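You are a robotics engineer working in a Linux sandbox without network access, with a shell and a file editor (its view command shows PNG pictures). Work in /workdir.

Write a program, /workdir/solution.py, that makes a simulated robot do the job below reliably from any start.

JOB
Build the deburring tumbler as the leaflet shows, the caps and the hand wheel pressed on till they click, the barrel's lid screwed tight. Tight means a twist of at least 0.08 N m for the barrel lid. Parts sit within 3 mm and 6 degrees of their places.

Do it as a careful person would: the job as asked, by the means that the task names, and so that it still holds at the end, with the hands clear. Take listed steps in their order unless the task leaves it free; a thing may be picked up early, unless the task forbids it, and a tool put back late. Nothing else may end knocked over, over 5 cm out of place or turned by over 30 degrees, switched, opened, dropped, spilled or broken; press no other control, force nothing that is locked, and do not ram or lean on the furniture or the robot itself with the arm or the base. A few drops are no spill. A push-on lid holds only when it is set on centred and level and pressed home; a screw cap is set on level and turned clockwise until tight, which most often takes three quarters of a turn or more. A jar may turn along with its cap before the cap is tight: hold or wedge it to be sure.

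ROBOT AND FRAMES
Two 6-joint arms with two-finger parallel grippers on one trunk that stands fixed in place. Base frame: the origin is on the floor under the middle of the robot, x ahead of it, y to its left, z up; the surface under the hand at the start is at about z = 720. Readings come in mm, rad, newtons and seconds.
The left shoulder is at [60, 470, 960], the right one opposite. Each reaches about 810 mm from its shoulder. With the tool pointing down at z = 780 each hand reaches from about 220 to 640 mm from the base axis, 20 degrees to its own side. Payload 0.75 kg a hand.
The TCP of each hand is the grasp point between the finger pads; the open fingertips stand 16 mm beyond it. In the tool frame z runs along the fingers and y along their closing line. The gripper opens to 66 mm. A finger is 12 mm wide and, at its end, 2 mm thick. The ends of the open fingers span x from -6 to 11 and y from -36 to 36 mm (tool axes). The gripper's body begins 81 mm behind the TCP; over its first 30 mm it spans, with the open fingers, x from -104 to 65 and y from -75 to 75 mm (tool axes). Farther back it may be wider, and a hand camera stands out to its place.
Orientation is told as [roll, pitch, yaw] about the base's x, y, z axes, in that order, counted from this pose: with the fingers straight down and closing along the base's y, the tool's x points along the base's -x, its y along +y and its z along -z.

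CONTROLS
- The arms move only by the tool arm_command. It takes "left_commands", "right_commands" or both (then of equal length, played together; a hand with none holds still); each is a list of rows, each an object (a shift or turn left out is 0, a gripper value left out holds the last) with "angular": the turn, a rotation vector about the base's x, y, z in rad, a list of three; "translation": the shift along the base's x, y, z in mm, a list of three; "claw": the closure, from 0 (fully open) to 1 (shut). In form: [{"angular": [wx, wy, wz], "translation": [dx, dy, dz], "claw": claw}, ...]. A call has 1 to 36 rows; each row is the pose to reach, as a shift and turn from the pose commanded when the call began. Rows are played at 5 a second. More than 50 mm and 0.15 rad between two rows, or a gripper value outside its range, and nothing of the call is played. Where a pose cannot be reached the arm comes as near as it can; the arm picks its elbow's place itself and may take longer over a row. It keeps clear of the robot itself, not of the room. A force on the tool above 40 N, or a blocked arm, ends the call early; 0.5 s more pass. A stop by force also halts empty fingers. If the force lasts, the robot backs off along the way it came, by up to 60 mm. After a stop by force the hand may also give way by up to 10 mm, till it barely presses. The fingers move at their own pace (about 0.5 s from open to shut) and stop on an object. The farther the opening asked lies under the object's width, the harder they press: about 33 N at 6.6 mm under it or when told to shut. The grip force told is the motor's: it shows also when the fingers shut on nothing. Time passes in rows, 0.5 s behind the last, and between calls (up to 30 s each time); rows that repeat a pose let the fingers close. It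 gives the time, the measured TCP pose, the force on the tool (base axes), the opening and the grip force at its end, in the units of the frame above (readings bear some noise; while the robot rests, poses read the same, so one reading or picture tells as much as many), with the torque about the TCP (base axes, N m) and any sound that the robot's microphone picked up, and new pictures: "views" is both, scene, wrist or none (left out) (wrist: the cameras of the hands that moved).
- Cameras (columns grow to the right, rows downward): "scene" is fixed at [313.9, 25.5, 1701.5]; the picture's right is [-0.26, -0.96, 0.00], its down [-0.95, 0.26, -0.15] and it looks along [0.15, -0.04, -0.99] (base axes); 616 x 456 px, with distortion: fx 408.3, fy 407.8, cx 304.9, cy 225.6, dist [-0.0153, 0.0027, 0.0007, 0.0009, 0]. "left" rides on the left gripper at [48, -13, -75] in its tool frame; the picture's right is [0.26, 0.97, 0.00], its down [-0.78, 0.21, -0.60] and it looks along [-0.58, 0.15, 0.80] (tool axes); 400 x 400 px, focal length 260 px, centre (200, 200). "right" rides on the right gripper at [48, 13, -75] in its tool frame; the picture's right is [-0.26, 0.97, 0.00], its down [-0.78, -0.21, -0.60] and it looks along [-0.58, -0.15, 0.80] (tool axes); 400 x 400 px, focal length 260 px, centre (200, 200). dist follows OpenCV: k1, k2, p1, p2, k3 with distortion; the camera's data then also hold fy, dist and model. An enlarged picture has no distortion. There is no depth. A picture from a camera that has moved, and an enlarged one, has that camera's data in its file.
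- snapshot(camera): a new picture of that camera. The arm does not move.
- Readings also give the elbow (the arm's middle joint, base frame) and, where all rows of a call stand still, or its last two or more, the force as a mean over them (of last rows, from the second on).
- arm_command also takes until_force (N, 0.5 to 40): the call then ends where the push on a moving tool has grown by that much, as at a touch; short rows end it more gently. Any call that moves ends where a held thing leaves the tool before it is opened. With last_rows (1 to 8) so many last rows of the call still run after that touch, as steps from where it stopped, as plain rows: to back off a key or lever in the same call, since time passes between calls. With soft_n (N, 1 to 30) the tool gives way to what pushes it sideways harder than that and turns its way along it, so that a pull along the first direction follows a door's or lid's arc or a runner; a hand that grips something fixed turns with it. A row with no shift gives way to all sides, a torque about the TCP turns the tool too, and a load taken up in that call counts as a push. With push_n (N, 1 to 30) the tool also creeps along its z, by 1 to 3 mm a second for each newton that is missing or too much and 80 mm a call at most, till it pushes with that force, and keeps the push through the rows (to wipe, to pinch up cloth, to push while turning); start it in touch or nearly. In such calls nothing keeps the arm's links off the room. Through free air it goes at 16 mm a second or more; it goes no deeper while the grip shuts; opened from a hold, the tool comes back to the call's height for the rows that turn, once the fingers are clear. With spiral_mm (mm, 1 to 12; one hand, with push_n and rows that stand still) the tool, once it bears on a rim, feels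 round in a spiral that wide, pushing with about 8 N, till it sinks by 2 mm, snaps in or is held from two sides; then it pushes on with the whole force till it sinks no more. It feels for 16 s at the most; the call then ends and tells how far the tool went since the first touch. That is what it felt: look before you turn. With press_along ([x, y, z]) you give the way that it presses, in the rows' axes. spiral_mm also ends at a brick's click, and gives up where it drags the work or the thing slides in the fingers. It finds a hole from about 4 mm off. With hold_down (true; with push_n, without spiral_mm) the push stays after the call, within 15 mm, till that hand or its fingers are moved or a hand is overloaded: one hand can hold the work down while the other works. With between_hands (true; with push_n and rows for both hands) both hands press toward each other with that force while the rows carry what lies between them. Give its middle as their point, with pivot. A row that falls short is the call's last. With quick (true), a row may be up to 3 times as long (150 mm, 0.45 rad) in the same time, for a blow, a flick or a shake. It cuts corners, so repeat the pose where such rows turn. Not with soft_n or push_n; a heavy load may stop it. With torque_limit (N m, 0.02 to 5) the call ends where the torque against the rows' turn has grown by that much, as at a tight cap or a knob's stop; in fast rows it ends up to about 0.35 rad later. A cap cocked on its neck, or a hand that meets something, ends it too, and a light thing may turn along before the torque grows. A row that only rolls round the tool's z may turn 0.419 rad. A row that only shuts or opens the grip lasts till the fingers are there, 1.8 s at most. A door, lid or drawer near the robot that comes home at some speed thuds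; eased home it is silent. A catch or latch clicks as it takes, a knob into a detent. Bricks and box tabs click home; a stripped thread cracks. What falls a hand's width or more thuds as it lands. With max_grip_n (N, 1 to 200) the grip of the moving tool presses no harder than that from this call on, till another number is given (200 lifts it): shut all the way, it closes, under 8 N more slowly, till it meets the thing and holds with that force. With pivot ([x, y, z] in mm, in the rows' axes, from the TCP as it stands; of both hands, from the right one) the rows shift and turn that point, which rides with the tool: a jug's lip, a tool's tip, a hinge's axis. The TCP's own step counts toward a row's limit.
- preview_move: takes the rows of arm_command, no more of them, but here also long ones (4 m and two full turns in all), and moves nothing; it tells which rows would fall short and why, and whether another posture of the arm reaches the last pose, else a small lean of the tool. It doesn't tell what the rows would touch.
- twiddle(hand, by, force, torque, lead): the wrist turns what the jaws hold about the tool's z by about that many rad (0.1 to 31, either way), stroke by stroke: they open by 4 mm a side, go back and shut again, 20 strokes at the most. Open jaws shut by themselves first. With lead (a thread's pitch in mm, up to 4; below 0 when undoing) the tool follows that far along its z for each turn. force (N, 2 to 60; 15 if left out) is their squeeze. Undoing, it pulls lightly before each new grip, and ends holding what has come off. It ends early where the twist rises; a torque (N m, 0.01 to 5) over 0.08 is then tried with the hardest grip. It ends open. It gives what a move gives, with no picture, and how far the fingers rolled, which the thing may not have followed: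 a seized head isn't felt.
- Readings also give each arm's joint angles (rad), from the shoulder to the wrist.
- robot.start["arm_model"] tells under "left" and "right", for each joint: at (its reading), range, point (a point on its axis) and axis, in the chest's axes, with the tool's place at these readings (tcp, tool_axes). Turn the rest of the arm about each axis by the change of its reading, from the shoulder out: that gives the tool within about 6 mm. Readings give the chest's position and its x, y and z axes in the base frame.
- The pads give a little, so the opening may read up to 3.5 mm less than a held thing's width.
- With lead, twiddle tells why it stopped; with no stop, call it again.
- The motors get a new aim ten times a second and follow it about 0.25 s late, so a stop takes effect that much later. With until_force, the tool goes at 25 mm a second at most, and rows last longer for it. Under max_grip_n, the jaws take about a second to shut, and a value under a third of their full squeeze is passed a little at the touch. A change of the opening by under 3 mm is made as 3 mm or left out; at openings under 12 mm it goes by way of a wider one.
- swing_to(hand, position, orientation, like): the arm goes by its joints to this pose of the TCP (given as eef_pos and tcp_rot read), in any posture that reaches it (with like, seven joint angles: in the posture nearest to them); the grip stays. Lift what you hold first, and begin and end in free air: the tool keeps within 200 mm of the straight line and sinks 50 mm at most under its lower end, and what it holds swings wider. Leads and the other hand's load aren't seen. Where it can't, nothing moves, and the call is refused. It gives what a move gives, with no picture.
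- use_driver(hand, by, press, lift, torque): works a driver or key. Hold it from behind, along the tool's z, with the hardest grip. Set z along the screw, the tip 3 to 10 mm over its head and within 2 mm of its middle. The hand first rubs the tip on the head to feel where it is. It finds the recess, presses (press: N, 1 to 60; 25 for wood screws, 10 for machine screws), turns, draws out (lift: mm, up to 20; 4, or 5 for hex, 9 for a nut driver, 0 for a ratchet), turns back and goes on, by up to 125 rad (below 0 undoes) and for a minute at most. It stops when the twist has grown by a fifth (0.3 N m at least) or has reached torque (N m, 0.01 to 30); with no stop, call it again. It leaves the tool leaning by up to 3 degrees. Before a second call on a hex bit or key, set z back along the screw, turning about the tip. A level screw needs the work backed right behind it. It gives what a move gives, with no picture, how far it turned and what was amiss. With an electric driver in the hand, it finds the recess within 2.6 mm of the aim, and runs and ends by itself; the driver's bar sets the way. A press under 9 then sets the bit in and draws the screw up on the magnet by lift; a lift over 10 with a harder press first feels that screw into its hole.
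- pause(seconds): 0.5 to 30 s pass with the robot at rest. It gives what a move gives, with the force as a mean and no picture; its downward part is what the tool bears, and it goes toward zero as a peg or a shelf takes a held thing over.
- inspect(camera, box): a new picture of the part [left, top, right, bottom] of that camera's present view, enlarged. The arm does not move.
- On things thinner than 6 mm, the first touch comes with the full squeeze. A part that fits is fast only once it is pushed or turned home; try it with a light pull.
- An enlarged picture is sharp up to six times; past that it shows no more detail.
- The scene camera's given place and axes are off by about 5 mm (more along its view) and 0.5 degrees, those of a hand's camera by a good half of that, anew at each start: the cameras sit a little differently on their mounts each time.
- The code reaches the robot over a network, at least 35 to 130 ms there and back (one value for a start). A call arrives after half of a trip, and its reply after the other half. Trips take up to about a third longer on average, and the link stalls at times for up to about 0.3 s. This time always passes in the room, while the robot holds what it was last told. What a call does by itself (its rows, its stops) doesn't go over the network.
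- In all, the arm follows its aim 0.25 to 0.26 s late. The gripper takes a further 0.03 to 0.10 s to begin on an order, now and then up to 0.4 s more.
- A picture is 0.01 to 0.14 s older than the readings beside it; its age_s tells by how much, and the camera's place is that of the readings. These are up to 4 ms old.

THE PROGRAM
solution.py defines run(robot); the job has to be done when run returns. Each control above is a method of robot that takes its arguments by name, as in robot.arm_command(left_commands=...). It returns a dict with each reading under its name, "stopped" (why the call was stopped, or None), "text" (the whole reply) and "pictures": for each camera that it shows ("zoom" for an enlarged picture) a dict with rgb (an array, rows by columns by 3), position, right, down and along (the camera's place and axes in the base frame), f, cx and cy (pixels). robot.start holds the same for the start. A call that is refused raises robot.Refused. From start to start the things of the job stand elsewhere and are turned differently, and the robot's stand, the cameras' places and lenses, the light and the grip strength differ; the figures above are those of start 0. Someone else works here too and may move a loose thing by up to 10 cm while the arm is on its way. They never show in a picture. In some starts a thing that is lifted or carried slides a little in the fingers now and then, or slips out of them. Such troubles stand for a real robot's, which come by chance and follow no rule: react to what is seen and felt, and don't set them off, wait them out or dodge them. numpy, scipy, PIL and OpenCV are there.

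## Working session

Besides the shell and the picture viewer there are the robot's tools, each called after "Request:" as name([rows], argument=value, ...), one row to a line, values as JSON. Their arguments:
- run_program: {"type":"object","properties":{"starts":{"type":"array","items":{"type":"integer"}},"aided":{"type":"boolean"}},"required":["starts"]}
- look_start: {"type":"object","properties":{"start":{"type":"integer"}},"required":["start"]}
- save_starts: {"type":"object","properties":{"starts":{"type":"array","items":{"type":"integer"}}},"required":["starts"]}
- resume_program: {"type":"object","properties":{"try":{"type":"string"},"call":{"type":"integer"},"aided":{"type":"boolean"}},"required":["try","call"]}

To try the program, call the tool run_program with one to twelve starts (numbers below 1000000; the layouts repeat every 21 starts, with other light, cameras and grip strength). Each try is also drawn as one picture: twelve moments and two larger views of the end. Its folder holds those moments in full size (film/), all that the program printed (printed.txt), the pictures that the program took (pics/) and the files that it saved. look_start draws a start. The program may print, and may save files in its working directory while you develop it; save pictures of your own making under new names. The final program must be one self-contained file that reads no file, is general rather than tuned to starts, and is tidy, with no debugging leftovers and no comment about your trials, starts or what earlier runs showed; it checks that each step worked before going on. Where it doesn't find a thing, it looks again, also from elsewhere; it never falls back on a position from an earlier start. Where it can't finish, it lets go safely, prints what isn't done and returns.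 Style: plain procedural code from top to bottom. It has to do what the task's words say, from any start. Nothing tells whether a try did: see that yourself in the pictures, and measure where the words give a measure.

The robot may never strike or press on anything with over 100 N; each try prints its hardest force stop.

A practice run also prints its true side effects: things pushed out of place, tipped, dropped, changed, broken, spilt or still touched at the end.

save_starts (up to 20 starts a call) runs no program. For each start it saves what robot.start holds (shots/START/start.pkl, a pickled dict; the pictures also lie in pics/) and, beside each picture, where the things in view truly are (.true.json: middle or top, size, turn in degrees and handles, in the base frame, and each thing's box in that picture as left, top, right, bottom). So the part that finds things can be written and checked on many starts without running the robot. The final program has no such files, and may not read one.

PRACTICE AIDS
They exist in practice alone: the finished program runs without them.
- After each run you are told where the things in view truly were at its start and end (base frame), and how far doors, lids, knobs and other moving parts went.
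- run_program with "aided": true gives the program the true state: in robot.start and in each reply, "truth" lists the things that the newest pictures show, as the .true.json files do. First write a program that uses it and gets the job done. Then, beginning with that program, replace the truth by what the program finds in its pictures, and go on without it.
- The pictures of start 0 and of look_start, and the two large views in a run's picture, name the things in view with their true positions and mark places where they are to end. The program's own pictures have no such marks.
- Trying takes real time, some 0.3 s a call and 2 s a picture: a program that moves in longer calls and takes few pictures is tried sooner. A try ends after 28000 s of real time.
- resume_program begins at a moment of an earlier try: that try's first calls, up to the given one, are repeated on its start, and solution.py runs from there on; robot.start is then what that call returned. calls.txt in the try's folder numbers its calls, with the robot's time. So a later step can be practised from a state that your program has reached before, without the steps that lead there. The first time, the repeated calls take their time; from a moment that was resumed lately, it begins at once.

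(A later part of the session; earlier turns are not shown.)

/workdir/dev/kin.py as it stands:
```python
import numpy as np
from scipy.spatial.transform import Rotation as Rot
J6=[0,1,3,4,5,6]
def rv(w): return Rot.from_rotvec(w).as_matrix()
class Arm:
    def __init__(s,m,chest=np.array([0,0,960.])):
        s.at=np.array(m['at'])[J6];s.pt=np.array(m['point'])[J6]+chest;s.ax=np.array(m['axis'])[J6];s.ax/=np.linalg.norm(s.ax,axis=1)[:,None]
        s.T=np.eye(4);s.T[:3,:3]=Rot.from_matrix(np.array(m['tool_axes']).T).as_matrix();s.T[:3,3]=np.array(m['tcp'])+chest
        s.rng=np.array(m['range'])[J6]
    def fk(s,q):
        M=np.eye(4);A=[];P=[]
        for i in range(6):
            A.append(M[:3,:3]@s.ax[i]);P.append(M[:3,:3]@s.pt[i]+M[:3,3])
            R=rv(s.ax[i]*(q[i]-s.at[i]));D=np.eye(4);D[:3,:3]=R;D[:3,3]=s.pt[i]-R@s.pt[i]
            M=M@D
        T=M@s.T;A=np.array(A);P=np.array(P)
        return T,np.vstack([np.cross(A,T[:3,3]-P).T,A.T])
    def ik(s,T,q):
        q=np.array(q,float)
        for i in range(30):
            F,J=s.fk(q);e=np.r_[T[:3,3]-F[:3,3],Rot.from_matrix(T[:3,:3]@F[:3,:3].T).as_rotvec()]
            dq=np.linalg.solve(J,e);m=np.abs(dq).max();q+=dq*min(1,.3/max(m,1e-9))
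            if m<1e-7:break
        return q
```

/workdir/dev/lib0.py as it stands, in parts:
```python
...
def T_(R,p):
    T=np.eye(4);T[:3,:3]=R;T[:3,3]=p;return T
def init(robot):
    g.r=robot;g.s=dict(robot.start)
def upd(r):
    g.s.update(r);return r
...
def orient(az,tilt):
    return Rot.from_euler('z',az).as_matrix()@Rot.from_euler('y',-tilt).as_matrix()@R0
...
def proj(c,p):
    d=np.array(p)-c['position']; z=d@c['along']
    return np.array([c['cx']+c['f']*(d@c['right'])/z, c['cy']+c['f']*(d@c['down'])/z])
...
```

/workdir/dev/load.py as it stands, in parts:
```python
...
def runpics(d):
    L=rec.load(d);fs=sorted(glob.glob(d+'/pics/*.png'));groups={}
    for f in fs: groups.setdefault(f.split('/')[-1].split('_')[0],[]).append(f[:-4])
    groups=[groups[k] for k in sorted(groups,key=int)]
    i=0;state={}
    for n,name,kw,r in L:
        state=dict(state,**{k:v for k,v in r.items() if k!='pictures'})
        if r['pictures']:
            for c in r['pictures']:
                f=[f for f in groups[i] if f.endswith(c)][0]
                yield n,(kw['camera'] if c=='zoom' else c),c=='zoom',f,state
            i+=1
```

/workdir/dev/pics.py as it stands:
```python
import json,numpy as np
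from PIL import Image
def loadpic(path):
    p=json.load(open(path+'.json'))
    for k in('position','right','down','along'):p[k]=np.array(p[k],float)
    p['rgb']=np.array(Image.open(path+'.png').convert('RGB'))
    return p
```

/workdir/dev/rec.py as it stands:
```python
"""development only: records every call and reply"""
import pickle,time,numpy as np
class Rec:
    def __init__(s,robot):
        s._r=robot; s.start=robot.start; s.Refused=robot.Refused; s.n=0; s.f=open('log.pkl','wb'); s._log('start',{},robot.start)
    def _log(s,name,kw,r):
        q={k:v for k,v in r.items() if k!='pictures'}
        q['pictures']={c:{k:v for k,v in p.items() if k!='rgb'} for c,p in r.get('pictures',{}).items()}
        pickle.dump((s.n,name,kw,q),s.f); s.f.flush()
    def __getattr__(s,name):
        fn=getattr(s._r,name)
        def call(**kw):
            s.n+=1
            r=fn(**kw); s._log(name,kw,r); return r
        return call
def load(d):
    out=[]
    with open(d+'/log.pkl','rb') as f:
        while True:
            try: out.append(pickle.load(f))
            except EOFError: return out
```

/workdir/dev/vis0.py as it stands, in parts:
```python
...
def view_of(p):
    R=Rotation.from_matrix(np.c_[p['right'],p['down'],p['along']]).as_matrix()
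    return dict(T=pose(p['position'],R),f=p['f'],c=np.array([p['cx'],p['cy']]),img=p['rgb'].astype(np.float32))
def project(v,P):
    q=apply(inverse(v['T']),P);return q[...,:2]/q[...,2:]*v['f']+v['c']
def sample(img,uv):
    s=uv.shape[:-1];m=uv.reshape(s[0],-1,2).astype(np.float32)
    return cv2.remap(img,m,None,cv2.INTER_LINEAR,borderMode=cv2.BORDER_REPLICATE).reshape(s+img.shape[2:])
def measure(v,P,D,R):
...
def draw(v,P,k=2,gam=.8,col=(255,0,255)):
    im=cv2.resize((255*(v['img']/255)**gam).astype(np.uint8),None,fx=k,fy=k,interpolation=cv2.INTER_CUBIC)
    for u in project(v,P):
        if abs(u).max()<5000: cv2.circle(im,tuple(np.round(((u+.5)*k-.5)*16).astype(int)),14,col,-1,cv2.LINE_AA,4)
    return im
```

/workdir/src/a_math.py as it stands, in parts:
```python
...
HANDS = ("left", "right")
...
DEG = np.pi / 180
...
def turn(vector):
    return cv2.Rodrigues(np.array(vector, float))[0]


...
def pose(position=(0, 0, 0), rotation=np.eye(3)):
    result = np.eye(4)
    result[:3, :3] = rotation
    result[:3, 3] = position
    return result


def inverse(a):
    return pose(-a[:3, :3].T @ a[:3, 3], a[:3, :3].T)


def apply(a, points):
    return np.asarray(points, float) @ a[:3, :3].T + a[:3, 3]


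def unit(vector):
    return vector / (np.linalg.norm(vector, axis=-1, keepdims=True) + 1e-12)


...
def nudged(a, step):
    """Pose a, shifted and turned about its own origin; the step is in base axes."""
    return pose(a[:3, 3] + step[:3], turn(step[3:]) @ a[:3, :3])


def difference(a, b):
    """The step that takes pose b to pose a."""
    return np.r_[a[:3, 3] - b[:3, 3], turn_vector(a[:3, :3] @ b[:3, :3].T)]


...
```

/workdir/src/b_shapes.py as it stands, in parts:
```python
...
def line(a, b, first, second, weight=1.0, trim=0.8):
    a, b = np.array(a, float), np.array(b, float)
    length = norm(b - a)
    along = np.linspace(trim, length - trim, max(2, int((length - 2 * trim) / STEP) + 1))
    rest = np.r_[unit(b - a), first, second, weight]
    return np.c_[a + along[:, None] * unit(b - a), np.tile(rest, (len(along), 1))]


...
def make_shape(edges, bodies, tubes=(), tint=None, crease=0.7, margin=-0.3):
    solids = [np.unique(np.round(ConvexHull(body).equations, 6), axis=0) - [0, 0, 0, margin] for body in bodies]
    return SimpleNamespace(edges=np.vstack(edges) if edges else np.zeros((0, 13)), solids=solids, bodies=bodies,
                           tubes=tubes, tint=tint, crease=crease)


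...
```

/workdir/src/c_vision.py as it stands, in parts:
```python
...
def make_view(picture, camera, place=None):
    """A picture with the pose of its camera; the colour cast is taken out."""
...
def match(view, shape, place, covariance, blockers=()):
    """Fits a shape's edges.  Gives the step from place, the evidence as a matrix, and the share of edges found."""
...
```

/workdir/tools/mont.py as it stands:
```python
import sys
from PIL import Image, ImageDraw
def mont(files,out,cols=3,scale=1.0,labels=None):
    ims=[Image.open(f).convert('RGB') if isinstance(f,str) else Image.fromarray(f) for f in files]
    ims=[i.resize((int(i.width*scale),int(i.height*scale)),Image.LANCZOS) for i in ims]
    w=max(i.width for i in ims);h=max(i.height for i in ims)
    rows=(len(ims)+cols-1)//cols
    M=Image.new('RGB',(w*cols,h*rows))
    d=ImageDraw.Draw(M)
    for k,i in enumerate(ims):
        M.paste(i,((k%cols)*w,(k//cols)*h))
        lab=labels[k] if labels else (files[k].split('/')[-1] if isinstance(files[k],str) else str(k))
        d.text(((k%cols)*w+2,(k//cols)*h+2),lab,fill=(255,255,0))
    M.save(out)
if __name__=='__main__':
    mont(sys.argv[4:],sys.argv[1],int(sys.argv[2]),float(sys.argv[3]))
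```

View /workdir/v/a.png

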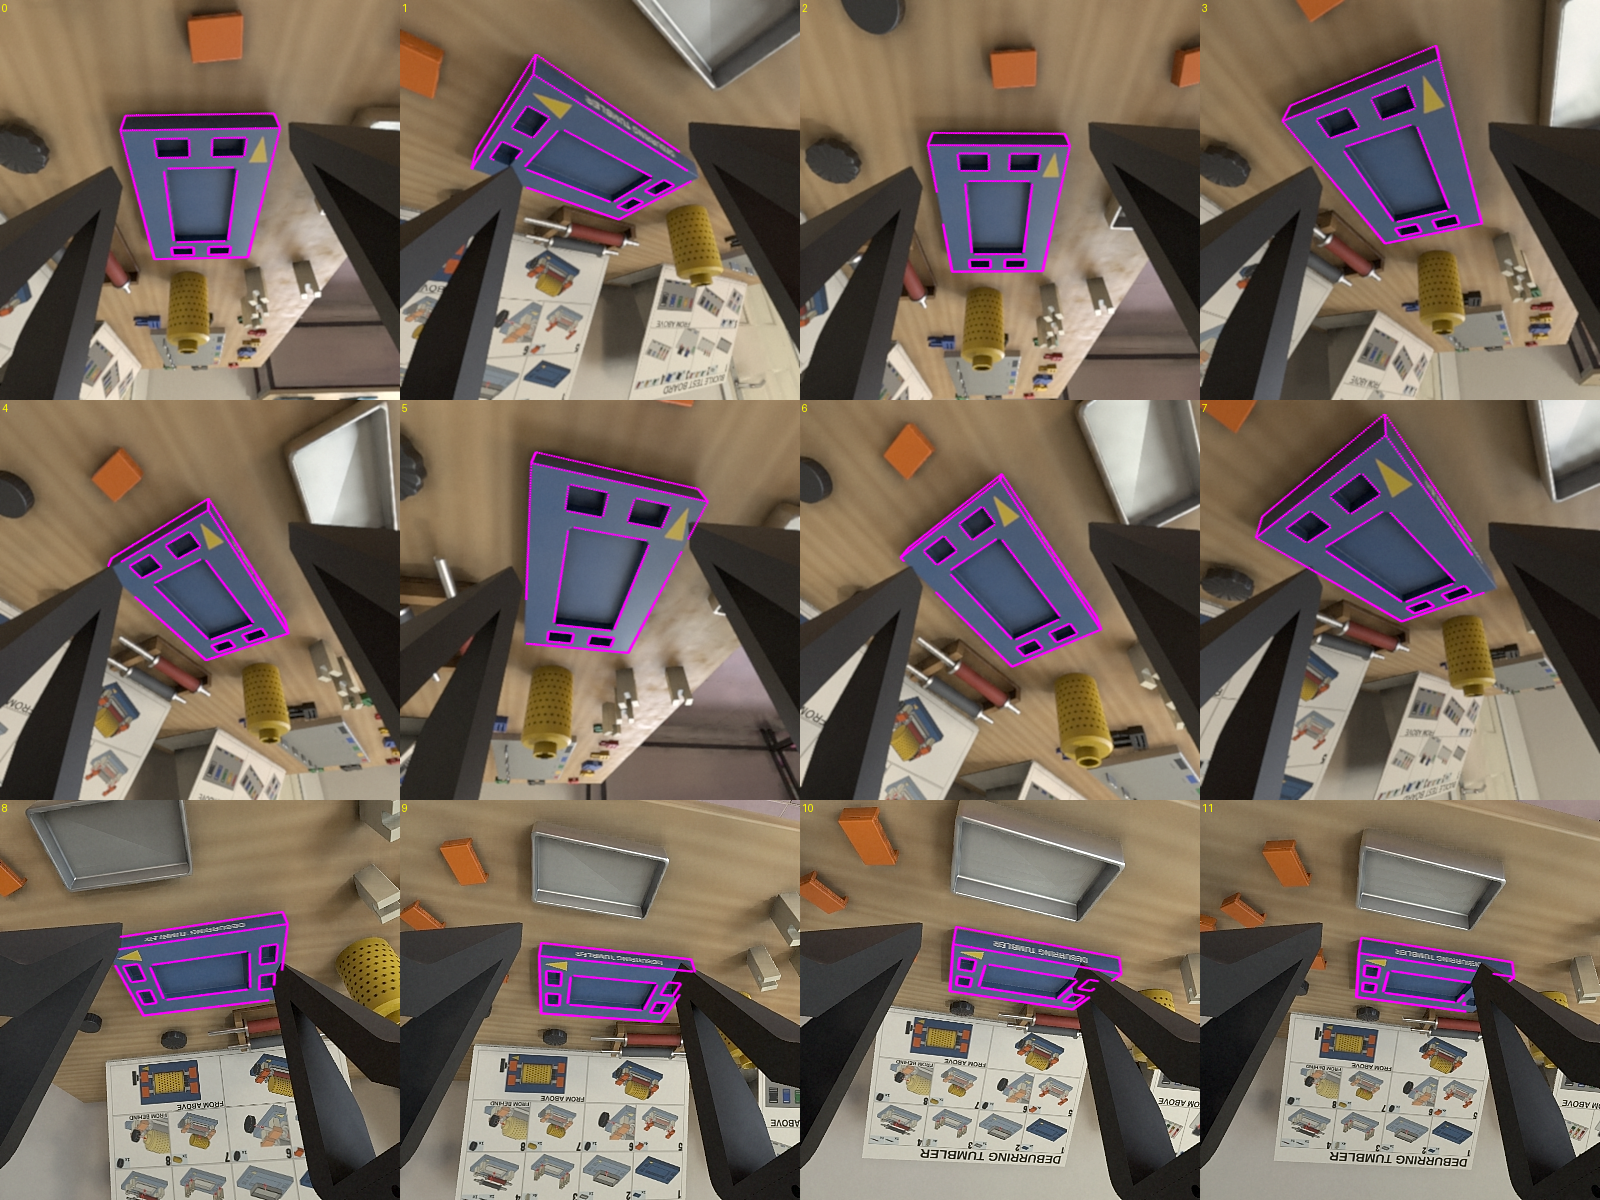

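```bash
cd /workdir; python3 tools/calib0.py runs/006_start4 runs/006_start0 runs/006_start10 | awk '$3<0.7 && NF>0' | cut -c1-120; cat > tools/calib1.py <<'E'
exec(open('/workdir/dev/load.py').read())
from kin import Arm,J6
D=pickle.load(open('calib.pkl','rb'))
def grav(arm,q):
    T,J=arm.fk(q)
    # gravity torques from a mass 110 mm behind the TCP and one on the forearm
    r=-T[:3,2]*110
    Jc=J[:3]+np.cross(J[3:].T,r).T
    return -Jc[2]/100
for d in sorted(set(x[0] for x in D)):
  for h in HANDS:
    R=[x for x in D if x[0]==d and x[1]==h and x[7]>.6]
    if h=='right':R=R[:11]+R[11::6]
    arm=Arm(rec.load(d)[0][3]['arm_model'][h])
    for sag in(0,1):
        def res(p,raw=False):
            o=[]
            for _,_,q,true,tool,mount,ev,sh,s in R:
                F=arm.fk(q+p[:6]*DEG+sag*p[12:18]*DEG*grav(arm,q))[0]@pose(p[6:9],turn(p[9:12]*DEG))
                e=difference(true,F);o.append(np.r_[e[:3],e[3:]/DEG])
            o=np.array(o)
            if raw:return o
            return np.r_[(o/[.6,.6,.6,.15,.15,.15]).ravel(),p/np.r_[[1,1,1,3,3,3],[2.5]*3,[.3]*3,[.3]*6]]
        r=least_squares(res,np.zeros(18))
        print(d,h,len(R),sag,'off',r.x[:6],'mount',r.x[6:12],'sag',r.x[12:],'\n    rms',res(r.x,1).std(0),'max',abs(res(r.x,1)).max(0))
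E
python3 tools/calib1.py
```

```text
runs/006_start0 left 7 0 off [-0.63 -0.29  0.05  1.49  0.62 -0.62] mount [-0.63  0.95 -1.04  0.32  0.1   0.01] sag [0. 0. 0. 0. 0. 0.] 
    rms [0.23 0.2  0.52 0.07 0.08 0.07] max [0.43 0.42 1.04 0.13 0.17 0.14]
runs/006_start0 left 7 1 off [-0.63 -0.32 -0.    1.49  0.61 -0.62] mount [-0.65  0.95 -1.04  0.33  0.1   0.01] sag [ 0.    0.    0.02  0.04  0.04 -0.  ] 
    rms [0.23 0.2  0.52 0.07 0.08 0.07] max [0.42 0.41 1.03 0.13 0.17 0.14]
runs/006_start0 right 15 0 off [ 0.3  -0.88  1.    0.05 -1.92 -0.7 ] mount [ 5.79 -0.16  0.92  0.16 -0.31 -0.01] sag [0. 0. 0. 0. 0. 0.] 
    rms [0.23 0.35 0.65 0.1  0.08 0.12] max [0.51 0.72 1.51 0.2  0.17 0.3 ]
runs/006_start0 right 15 1 off [ 0.31 -1.21  0.65  0.02 -1.92 -0.68] mount [ 5.79 -0.11  1.06  0.14 -0.3  -0.01] sag [ 0.    0.07  0.14 -0.04  0.02 -0.  ] 
    rms [0.18 0.33 0.62 0.1  0.08 0.12] max [0.43 0.75 1.43 0.19 0.18 0.3 ]
runs/006_start10 left 7 0 off [ 1.62 -0.51  0.93 -2.12 -3.5  -2.26] mount [ 2.   -4.23 -1.86 -0.06  0.03  0.02] sag [0. 0. 0. 0. 0. 0.] 
    rms [0.29 0.37 0.4  0.12 0.07 0.11] max [0.64 0.61 0.78 0.26 0.14 0.16]
runs/006_start10 left 7 1 off [ 1.62 -0.49  0.72 -2.11 -3.52 -2.26] mount [ 1.88 -4.22 -1.88 -0.06  0.03  0.02] sag [-0.   -0.01  0.08  0.04 -0.03  0.  ] 
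    rms [0.3  0.37 0.38 0.13 0.07 0.11] max [0.65 0.62 0.78 0.27 0.13 0.16]
runs/006_start10 right 15 0 off [-0.11 -0.19  0.22  0.51  0.03  2.51] mount [ 0.77  1.27 -3.76 -0.18 -0.28  0.03] sag [0. 0. 0. 0. 0. 0.] 
    rms [0.14 0.37 0.39 0.08 0.07 0.06] max [0.26 0.79 0.87 0.24 0.16 0.14]
runs/006_start10 right 15 1 off [-0.12 -0.55  0.14  0.49  0.04  2.51] mount [ 0.85  1.36 -3.64 -0.19 -0.28  0.03] sag [-0.    0.07  0.03  0.07  0.01  0.  ] 
    rms [0.12 0.36 0.29 0.07 0.08 0.06] max [0.22 0.88 0.55 0.22 0.18 0.13]
runs/006_start4 left 7 0 off [ 2.28  0.65 -0.88 -5.06 -1.37  0.3 ] mount [ 2.51 -2.23 -6.88 -0.32  0.07 -0.  ] sag [0. 0. 0. 0. 0. 0.] 
    rms [0.54 0.29 0.22 0.05 0.08 0.06] max [1.05 0.46 0.33 0.08 0.13 0.1 ]
runs/006_start4 left 7 1 off [ 2.29  0.4  -0.2  -5.09 -1.3   0.33] mount [ 2.71 -2.17 -6.7  -0.3   0.06 -0.  ] sag [-0.    0.05 -0.26  0.05  0.05  0.  ] 
    rms [0.52 0.25 0.2  0.05 0.08 0.06] max [0.97 0.4  0.35 0.1  0.13 0.1 ]
runs/006_start4 right 15 0 off [ 0.92  0.48 -0.25 -3.05  0.39  0.29] mount [-2.8  -0.11  1.12  0.15  0.22  0.  ] sag [0. 0. 0. 0. 0. 0.] 
    rms [0.44 0.46 1.04 0.18 0.29 0.12] max [0.82 0.87 2.15 0.46 0.44 0.21]
runs/006_start4 right 15 1 off [ 0.92  0.38  0.11 -3.04  0.41  0.29] mount [-2.76 -0.13  1.17  0.15  0.22  0.  ] sag [ 0.    0.02 -0.14 -0.03 -0.12 -0.  ] 
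    rms [0.43 0.46 1.03 0.18 0.29 0.12] max [0.77 0.83 2.17 0.45 0.44 0.21]
```

```bash
cd /workdir; cat > tools/fing.py <<'E'
exec(open('/workdir/dev/load.py').read())
import vis0
R0=np.diag([-1.,1,-1])
M={'runs/006_start0':[5.79,-0.16,0.92,0.16,-0.31,0],'runs/006_start4':[-2.8,-0.11,1.12,0.15,0.22,0],'runs/006_start10':[0.77,1.27,-3.76,-0.18,-0.28,0]}
V=[]
for k,d in enumerate(M):
    for n,cam,z,f,s in runpics(d):
        if cam!='right' or not 4<n<10 or s['right_grip_width']<10: continue
        v=vis0.view_of(loadpic(f))
        tool=pose(s[cam+'_eef_pos'],Rotation.from_euler('xyz',s[cam+'_tcp_rot']).as_matrix()@R0)
        m=inverse(tool)@v['T'];v['T0']=m;V.append((k,v,s['right_grip_width']))
print(m)
Ms=np.array(list(M.values()))
def mount(v,p): return pose(p[:3],turn(p[3:]*DEG))@v['T0']
# back-project hand-picked pixels of start 4 on the inner face plane
for k,v,w in V:
    v['T']=mount(v,Ms[k])
    if k==1 and w>60:
        for sg,px in((-1,[(200,300),(220,337),(125,719),(178,378),(60,520),(0,660),(0,425)]),(1,[(521,220),(523,268),(719,615),(563,297),(719,520),(719,415)])):
            for u in px:
                r=v['T'][:3,:3]@np.r_[(np.array(u)/1.8-v['c'])/v['f'],1];o=v['T'][:3,3]
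                print(sg,u,o+r*(sg*w/2-o[1])/r[1])
# rectify the inner face of each finger
ims=[]
for k,v,w in V:
    if w>60:
        for sg in(-1,1):
            g=np.stack(np.meshgrid(np.arange(-20,30,.125),np.arange(25,-45,-.125)),-1)
            P=np.dstack([g[...,0],np.full(g.shape[:2],sg*w/2),g[...,1]])
            im=(255*(vis0.sample(v['img'],vis0.project(v,P))/255)**.5).astype(np.uint8)
            for x in range(-20,30,5):cv2.line(im,((x+20)*8,0),((x+20)*8,560),(255,255,0) if x else (255,0,0),1)
            for z in range(-40,25,10):cv2.line(im,(0,(25-z)*8),(400,(25-z)*8),(255,255,0) if z else (255,0,0),1)
            ims.append(im)
mont(ims[:2]+ims[4:6]+ims[-2:],'v/a.png',6,.7)
E
python3 tools/fing.py
```

```text
[[ -0.25  -0.78  -0.58  47.5 ]
 [  0.97  -0.2   -0.15  13.15]
 [  0.    -0.6    0.8  -74.98]
 [  0.     0.     0.     1.  ]]
-1 (200, 300) [  7.3  -33.    13.39]
-1 (220, 337) [ -2.55 -33.    13.51]
-1 (125, 719) [-13.73 -33.   -54.2 ]
-1 (178, 378) [  3.06 -33.    -7.95]
-1 (60, 520) [  9.33 -33.   -41.65]
-1 (0, 660) [  7.07 -33.   -55.34]
-1 (0, 425) [ 21.94 -33.   -38.58]
1 (521, 220) [ 9.1  33.    9.77]
1 (523, 268) [-1.09 33.   10.49]
1 (719, 615) [ -5.61  33.   -53.28]
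1 (563, 297) [  5.19  33.   -12.19]
1 (719, 520) [  4.76  33.   -50.15]
1 (719, 415) [ 14.44  33.   -47.23]
-1 (200, 300) [  7.45 -33.    13.08]
-1 (220, 337) [ -2.36 -33.    13.19]
-1 (125, 719) [-13.56 -33.   -54.28]
-1 (178, 378) [  3.2  -33.    -8.21]
-1 (60, 520) [  9.41 -33.   -41.79]
-1 (0, 660) [  7.15 -33.   -55.44]
-1 (0, 425) [ 21.98 -33.   -38.75]
1 (521, 220) [ 8.81 33.   10.31]
1 (523, 268) [-1.47 33.   11.08]
1 (719, 615) [ -6.16  33.   -53.14]
1 (563, 297) [  4.83  33.   -11.77]
1 (719, 520) [  4.32  33.   -50.01]
1 (719, 415) [ 14.1   33.   -47.09]
```

View /workdir/v/a.png

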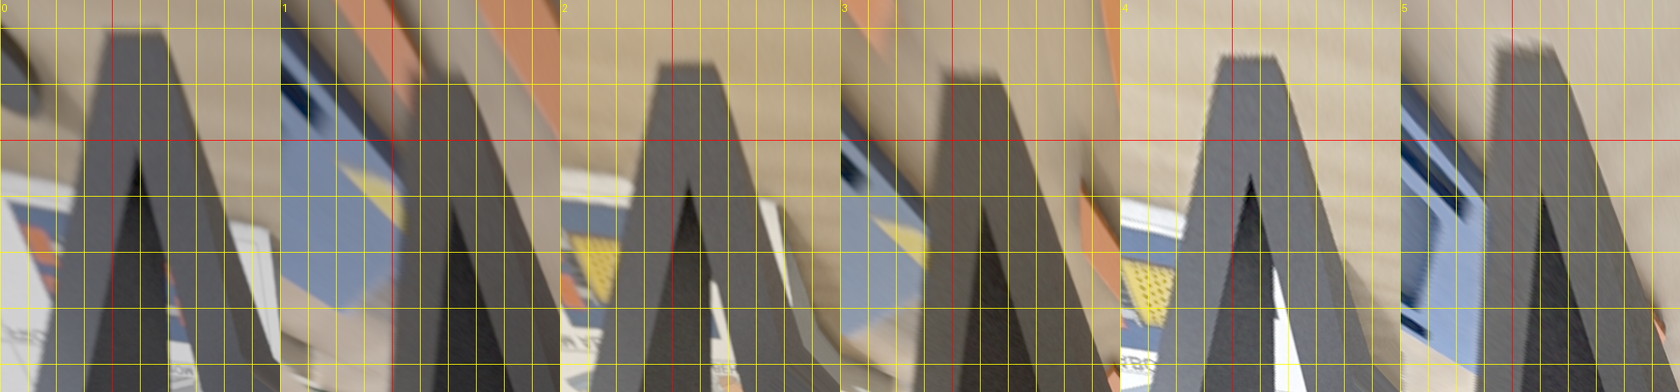

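```bash
cd /workdir; cat > tools/fing2.py <<'E'
exec(open('/workdir/dev/load.py').read())
import vis0
R0=np.diag([-1.,1,-1])
def tool_of(s,h): return pose(s[h+'_eef_pos'],Rotation.from_euler('xyz',s[h+'_tcp_rot']).as_matrix()@R0)
G=[]
for d in('runs/006_start0','runs/006_start4','runs/006_start10'):
    g={'left':[],'right':[]}
    for n,cam,z,f,s in runpics(d):
        if cam=='scene' or s[cam+'_grip_width']<10: continue
        if (cam=='right' and 4<n<10) or (cam=='left' and 44<n<51):
            v=make_view(loadpic(f),cam);v.place=inverse(tool_of(s,cam))@v.place;g[cam].append((v,s[cam+'_grip_width']))
    G+=[g['left'],g['right']]
for k in range(20):
    if k in(0,4,10):continue
    s=pickle.load(open(f'shots/{k}/start.pkl','rb'))
    for h in HANDS:
        v=make_view(s['pictures'][h],h);v.place=inverse(tool_of(s,h))@v.place;G.append([(v,s[h+'_grip_width'])])
for h in(0,1):print(np.mean([g[0][0].place for g in G[h::2]],0).round(4).tolist())
p0=np.array([-2.5,8, -12,0, 24,0, 2.,20,22, 0,0])
def edges(p,w):
    xa,xb,xa2,ya2,xb2,yb2,ty,xo,yo,dy,_=p;E=[]
    for sg in(-1,1):
        P=lambda x,y,z:np.array([x,sg*(w/2+y+dy),z])
        for a,b,n1,n2,wt,k in((P(xa,0,16),P(xb,0,16),-sg*Y,Z,2,7),(P(xa,0,16),P(xa2,ya2,-50),-sg*Y,-X,1,40),(P(xb,0,16),P(xb2,yb2,-30),-sg*Y,X,.4,25),(P(xb,ty,16),P(xo,yo,-30),X,sg*Y,1,30)):
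            t=np.linspace(.08,.92,k)[:,None]
            E.append(np.c_[a+t*(b-a),np.tile(np.r_[unit(b-a),n1,n2,wt],(k,1))])
    return np.vstack(E)
p=p0.copy();T=[np.eye(4) for g in G]
for it in range(5):
    obs=[]
    for i,g in enumerate(G):
        v,w=max(g,key=lambda a:a[1])
        if it<3:
            sh=make_shape([edges(p,w)],[],tint='black')
            st,ev,share,ln=match(v,sh,np.eye(4),np.diag(np.array([3,3,3,.005,.005,.005])**2));T[i]=nudged(np.eye(4),st)
        for v,w in g:
            E=edges(p,w);vv=dict(T=inverse(T[i])@v.place,f=v.focal,c=v.centre,img=v.image)
            uv,n,ok=vis0.measure(vv,E[:,:3],E[:,3:6],[9,7,5,4,3][it]);obs.append((i,v,w,uv,n,ok*E[:,12]**.5))
    def res(x):
        o=[];D=x[11:].reshape(-1,6);Ts=[nudged(T[i],D[i]) for i in range(len(G))];Ec={}
        for i,v,w,uv,n,ok in obs:
            if w not in Ec:Ec[w]=edges(x[:11],w)[:,:3]
            o.append(((project(v,apply(Ts[i],Ec[w]))-uv)*n).sum(1)*ok)
        pr=np.array([difference(t,np.eye(4)) for t in Ts])/[2.5,2.5,2.5,.004,.004,.004]
        return np.r_[np.concatenate(o),pr.ravel()*1.,(x[:11]-p0)*np.r_[[.01]*9,3,1]]
    from scipy.sparse import lil_matrix
    N=len(edges(p,60));sp=lil_matrix((len(obs)*N+6*len(G)+11,11+6*len(G)),dtype=int)
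    for j,o in enumerate(obs): sp[j*N:(j+1)*N,:11]=1;sp[j*N:(j+1)*N,11+6*o[0]:17+6*o[0]]=1
    for j in range(6*len(G)): sp[len(obs)*N+j,11+j//6*6:17+j//6*6]=1
    for j in range(11): sp[-11+j,j]=1
    r=least_squares(res,np.r_[p,np.zeros(6*len(G))],loss='soft_l1',f_scale=.5,jac_sparsity=sp,x_scale=np.r_[np.ones(11),np.tile([1,1,1,.01,.01,.01],len(G))],max_nfev=25)
    p=r.x[:11];T=[nudged(T[i],r.x[11+6*i:17+6*i]) for i in range(len(G))]
    print(it,p,np.median(abs(r.fun)))
D=np.array([difference(inverse(t),np.eye(4)) for t in T]);D[:,3:]/=DEG
print(D[:6]);print(D[0::2].mean(0),D[1::2].mean(0),D.std(0))
ims=[]
for i in(0,1,3):
    for v,w in G[i][:3]+G[i][-1:]:
        vv=dict(T=inverse(T[i])@v.place,f=v.focal,c=v.centre,img=v.image);ims.append(vis0.draw(vv,edges(p,w)[::2,:3],1,.5))
mont(ims,'v/a.png',4,1)
E
time python3 tools/fing2.py
```

```text
[[0.2561, -0.7755, -0.5771, 48.351], [0.9666, 0.2053, 0.1531, -12.8601], [-0.0003, -0.597, 0.8022, -74.1575], [0.0, 0.0, 0.0, 1.0]]
[[-0.2561, -0.7756, -0.5769, 48.2148], [0.9666, -0.2056, -0.1527, 12.7697], [-0.0002, -0.5968, 0.8024, -74.7999], [0.0, 0.0, 0.0, 1.0]]
0 [ -1.5    9.1  -21.26   4.55  22.4    5.61  -1.18  18.8   17.2    0.19   0.  ] 0.25201024918955783
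1 [ -1.38   9.07 -24.02   6.03  20.09  13.88   0.23  18.02  21.05   0.13   0.  ] 0.15655754421287993
2 [ -1.37   9.12 -24.3    6.18  18.49  19.55   0.26  17.82  21.78   0.16   0.  ] 0.13235766863840892
3 [ -1.32   9.16 -24.32   6.21  17.93  21.73   0.29  17.8   21.97   0.15   0.  ] 0.12401029045629747
4 [ -1.3    9.17 -24.31   6.22  17.85  22.08   0.31  17.81  21.99   0.14   0.  ] 0.11359517995416177
[[ 0.46  0.01 -1.34 -0.05 -0.24  0.17]
 [ 4.75 -1.16 -0.59  0.24 -0.14  0.27]
 [ 1.81 -1.   -7.53 -0.04  0.19 -0.02]
 [-1.5  -0.28  3.27  0.11  0.2  -0.16]
 [ 2.09 -2.4  -2.61  0.3  -0.07  0.19]
 [ 1.89  1.52 -4.08 -0.07 -0.15  0.34]]
[ 0.31 -0.19 -1.46 -0.08  0.01 -0.12] [-0.68  0.    0.72 -0.01 -0.01  0.13] [2.67 1.59 3.3  0.15 0.15 0.22]
real	0m18.775s
user	0m33.536s
sys	0m0.436s
```

View /workdir/v/a.png

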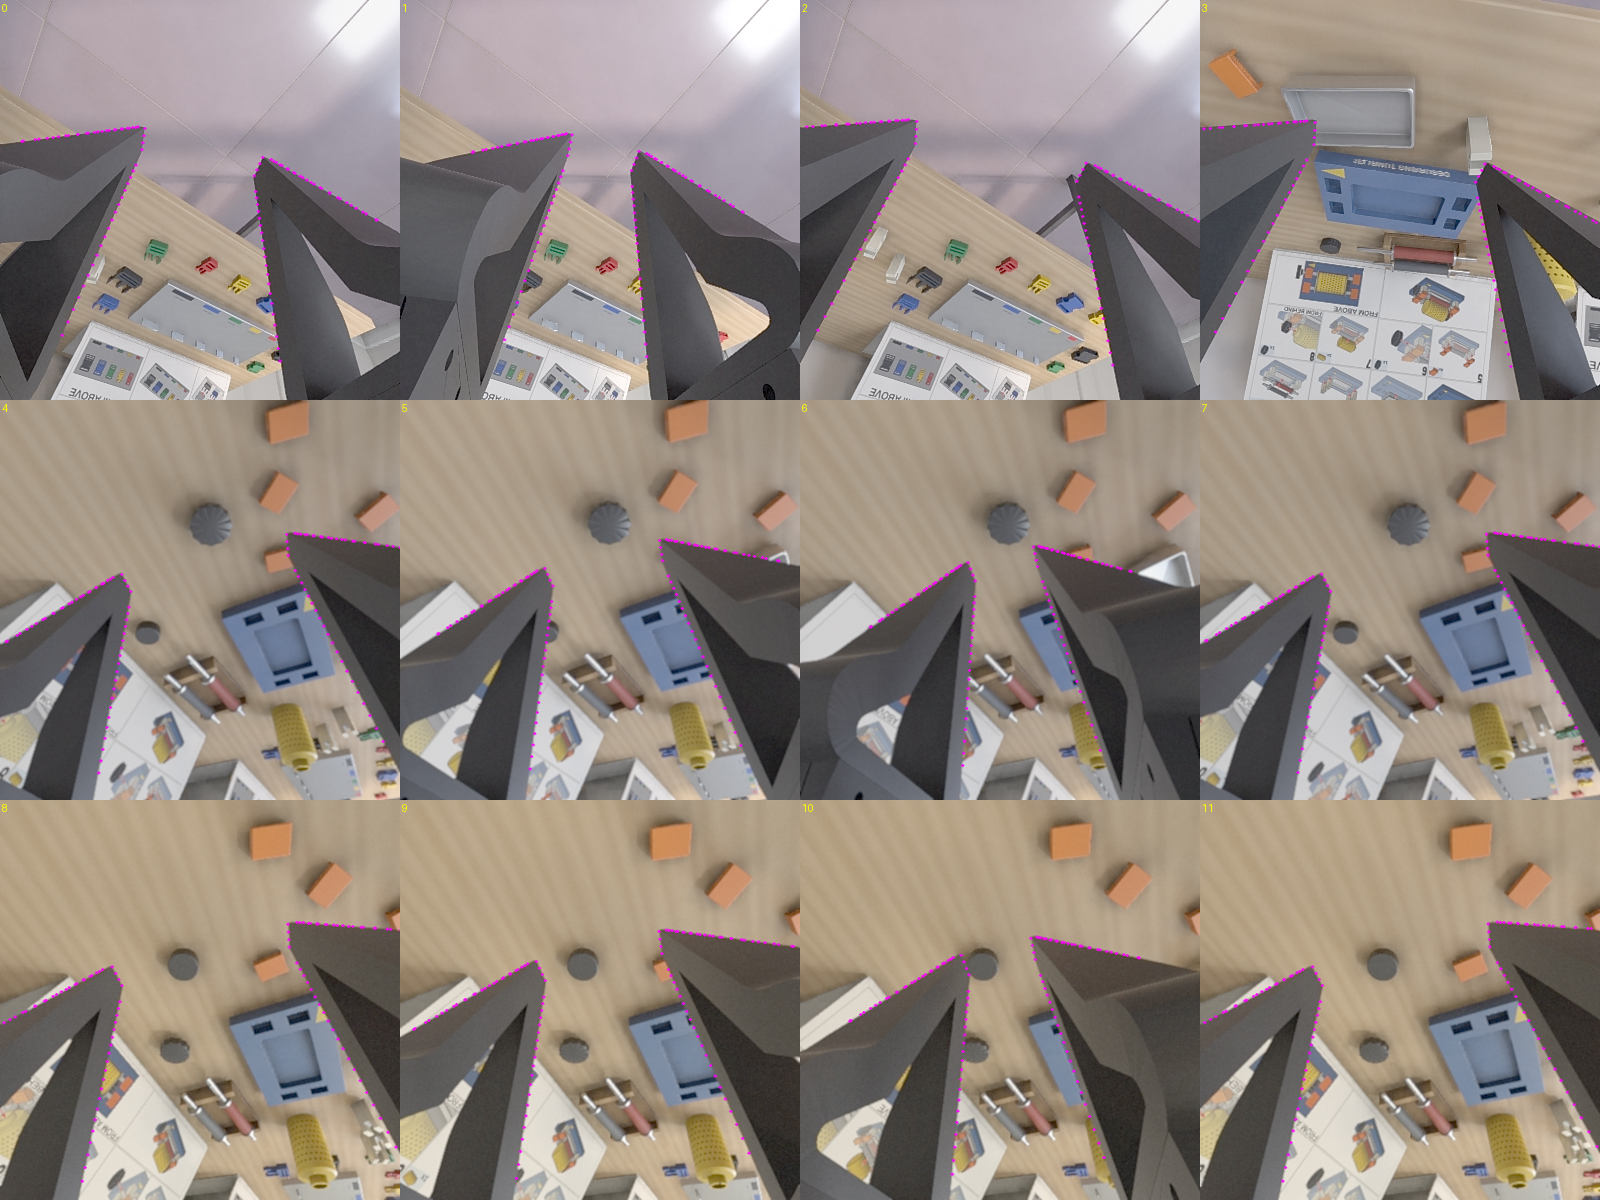

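```bash
cd /workdir; cat > solution.py <<'E'
import sys,pickle; sys.path.insert(0,'/workdir/dev')
from lib0 import *
from kin import *
from rec import Rec
def run(robot):
    robot=Rec(robot);init(robot)
    rng=np.random.default_rng(1)
    arms={h:Arm(robot.start['arm_model'][h]) for h in('left','right')}
    C={}
    def swing(h,T):
        r=upd(robot.swing_to(hand=h,position=T[:3,3].tolist(),orientation=Rot.from_matrix(T[:3,:3]@R0).as_euler('xyz').tolist()));C[h]=T
        return r
    def q(h): return arms[h].ik(pose(h),np.array(g.s[h+'_joint angles'])[J6])
    def play(h,Q,**kw):
        rows=[]
        for x in Q:
            T=arms[h].fk(x)[0];rows.append({'translation':(T[:3,3]-C[h][:3,3]).tolist(),'angular':Rot.from_matrix(T[:3,:3]@C[h][:3,:3].T).as_rotvec().tolist()})
        C[h]=T;return upd(robot.arm_command(**{h+'_commands':rows},**kw))
    swing('left',T_(orient(-.9,.5),[330,130,900]))
    print(swing('right',T_(orient(.75,.2),[480,-120,850]))['text'])
    h='right';out=[]
    qc=arms[h].ik(C[h],q(h));q0=qc.copy()
    def note(tag): out.append((tag,qc.copy(),q(h),g.s['clock'],g.s[h+'_contact_force'],g.s[h+'_wrist_torque'],pose(h)))
    note('swing')
    for j,st in enumerate([.001,.002,.002,.002,.002,.002]):
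        for sg in(1,-1):
            for i in range(14 if sg>0 else 24):
                qc[j]+=sg*st;play(h,[qc]);note(f'j{j}')
        qc=q0.copy();play(h,[qc,qc]);note('back')
    for i in range(40):
        n=rng.choice([1,2,4,8]);t=q0+rng.normal(size=6)*[.02,.025,.035,.03,.04,.04]
        play(h,[qc+(t-qc)*(k+1)/n for k in range(n)]);qc=t;note(f'r{n}')
        if i%4==0:
            upd(robot.pause(seconds=3));note('pause')
    pickle.dump(out,open('sys.pkl','wb'))
    swing('right',T_(orient(.75,.0),[440,-130,830]))
    for tilt,p in((.5,[330,130,900]),(.8,[330,100,860])):
        swing('left',T_(orient(-.9,tilt),p));robot.snapshot(camera='left')
    swing('right',T_(orient(-.8,.0),[420,-150,830]));robot.snapshot(camera='left')
    swing('right',T_(orient(.75,1.5),[520,-80,860]));robot.snapshot(camera='left');r=robot.snapshot(camera='scene')
    u,v=proj(r['pictures']['scene'],[450,-150,860]);robot.inspect(camera='scene',box=[int(u-90),int(v-90),int(u+90),int(v+90)])
E
cat > tools/sys2.py <<'E'
import pickle,sys,numpy as np
np.set_printoptions(linewidth=220,suppress=True,precision=1)
o=pickle.load(open(sys.argv[1]+'/sys.pkl','rb'))
print('swing',(o[0][1]-o[0][2])*1000)
for j in range(6):
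    A=[x for x in o if x[0]==f'j{j}']
    print(j,'e',np.array([x[1][j]-x[2][j] for x in A])*1000)
    print(j,'dq',np.diff([x[2][j] for x in A])*1000)
D=[]
for a,b in zip(o,o[1:]):
    if b[0][0]=='r':D.append(np.r_[int(b[0][1:]),(b[2]-a[2])*1000,(b[1]-b[2])*1000])
    if b[0]=='pause':print('pause',(b[2]-a[2])*1000,(b[6]-a[6])[:3,3],b[3]-a[3])
D=np.array(D)
for j in range(6):
    for sg in(1,-1):
        m=D[:,1+j]*sg>4;print(j,sg,m.sum(),[(n,D[m&(D[:,0]==n),7+j].round(1).tolist()) for n in(1,2,4,8)])
E
```

```text
(no output)
```

Request:
run_program(starts=[4], aided=true)

```text
start 4: the program crashed; ended at 254 s after 276 calls; force stops 0; side effects: none; picture: runs/007_start4/film.png
truly, at the start (base frame, mm): chip pan middle [360.0, -35.0, 730.0], turned -137.0 degrees; bearing block middle [620.0, 134.0, 743.0], turned -154.0 degrees; bearing block middle [493.0, 90.0, 743.0], turned -117.0 degrees; bearing block middle [579.0, 100.0, 743.0], turned -120.0 degrees; bearing block middle [550.0, 56.0, 743.0], turned -107.0 degrees; drive roller middle [629.0, -131.0, 740.0], turned 139.0 degrees; idle roller middle [674.0, -155.0, 740.0], turned 139.0 degrees; tumbler barrel middle [634.0, 6.0, 769.0], turned 60.0 degrees; bearing cap middle [288.0, -260.0, 726.0], turned -151.0 degrees; bearing cap middle [291.0, -114.0, 726.0], turned -119.0 degrees; bearing cap middle [298.0, -197.0, 726.0], turned -99.0 degrees; bearing cap middle [385.0, -202.0, 726.0], turned -131.0 degrees; hand wheel middle [543.0, -256.0, 729.0], turned 56.0 degrees; barrel lid middle [419.0, -288.0, 727.0], turned 34.0 degrees; tumbler base middle [491.0, -110.0, 730.0], turned -135.0 degrees; leaflet middle [703.0, -325.0, 853.0], turned -136.0 degrees
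truly, at the end (base frame, mm): chip pan middle [360.0, -35.0, 730.0], turned -137.0 degrees; bearing block middle [620.0, 134.0, 743.0], turned -154.0 degrees; bearing block middle [493.0, 90.0, 743.0], turned -117.0 degrees; bearing block middle [579.0, 100.0, 743.0], turned -120.0 degrees; bearing block middle [550.0, 56.0, 743.0], turned -107.0 degrees; drive roller middle [629.0, -131.0, 740.0], turned 139.0 degrees; idle roller middle [674.0, -155.0, 740.0], turned 139.0 degrees; tumbler barrel middle [634.0, 6.0, 769.0], turned 60.0 degrees; bearing cap middle [288.0, -260.0, 726.0], turned -151.0 degrees; bearing cap middle [291.0, -114.0, 726.0], turned -119.0 degrees; bearing cap middle [298.0, -197.0, 726.0], turned -99.0 degrees; bearing cap middle [385.0, -202.0, 726.0], turned -131.0 degrees; hand wheel middle [543.0, -256.0, 729.0], turned 56.0 degrees; tumbler base middle [491.0, -110.0, 730.0], turned -135.0 degrees; roller rest middle [654.0, -138.0, 731.0], turned -131.0 degrees; leaflet middle [703.0, -325.0, 853.0], turned -136.0 degrees
clock: 3.4
left_eef_pos: [327.1, 130.9, 888.8]
left_tcp_rot: [0.0, -0.472, -0.902]
left_contact_force: [5.5, -7.1, -2.5]
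left_wrist_torque: [0.12, 0.17, 0.08]
left_grip_width: 66.0
left_grip_force: 0.1
left_joint angles: [0.904, 0.145, 0.0, 2.075, -0.002, 0.452, 0.002]
left_elbow: [123.1, 390.0, 1247.8]
right_eef_pos: [474.3, -123.8, 842.4]
right_tcp_rot: [0.003, -0.174, 0.749]
right_contact_force: [-7.5, -5.9, 1.8]
right_wrist_torque: [-0.17, 0.14, 0.05]
right_grip_width: 66.0
right_grip_force: 0.2
right_joint angles: [0.691, 0.661, 0.0, 1.326, 0.017, 0.983, -0.068]
right_elbow: [237.9, -323.1, 1160.0]
chest position: [-0.0, 0.1, 960.0]
chest axes: [[1.0, 0.0, 0.0], [0.0, 1.0, 0.0], [0.0, 0.0, 1.0]]
Traceback (most recent call last):
  File "solution.py", line 32, in run
    play(h,[qc+(t-qc)*(k+1)/n for k in range(n)]);qc=t;note(f'r{n}')
    ~~~~^^^^^^^^^^^^^^^^^^^^^^^^^^^^^^^^^^^^^^^^^
  File "solution.py", line 18, in play
    C[h]=T;return upd(robot.arm_command(**{h+'_commands':rows},**kw))
                      ~~~~~~~~~~~~~~~~~^^^^^^^^^^^^^^^^^^^^^^^^^^^^^
  File "/workdir/dev/rec.py", line 14, in call
    r=fn(**kw); s._log(name,kw,r); return r
Refused: row 1 steps farther than a row can; nothing moved
```

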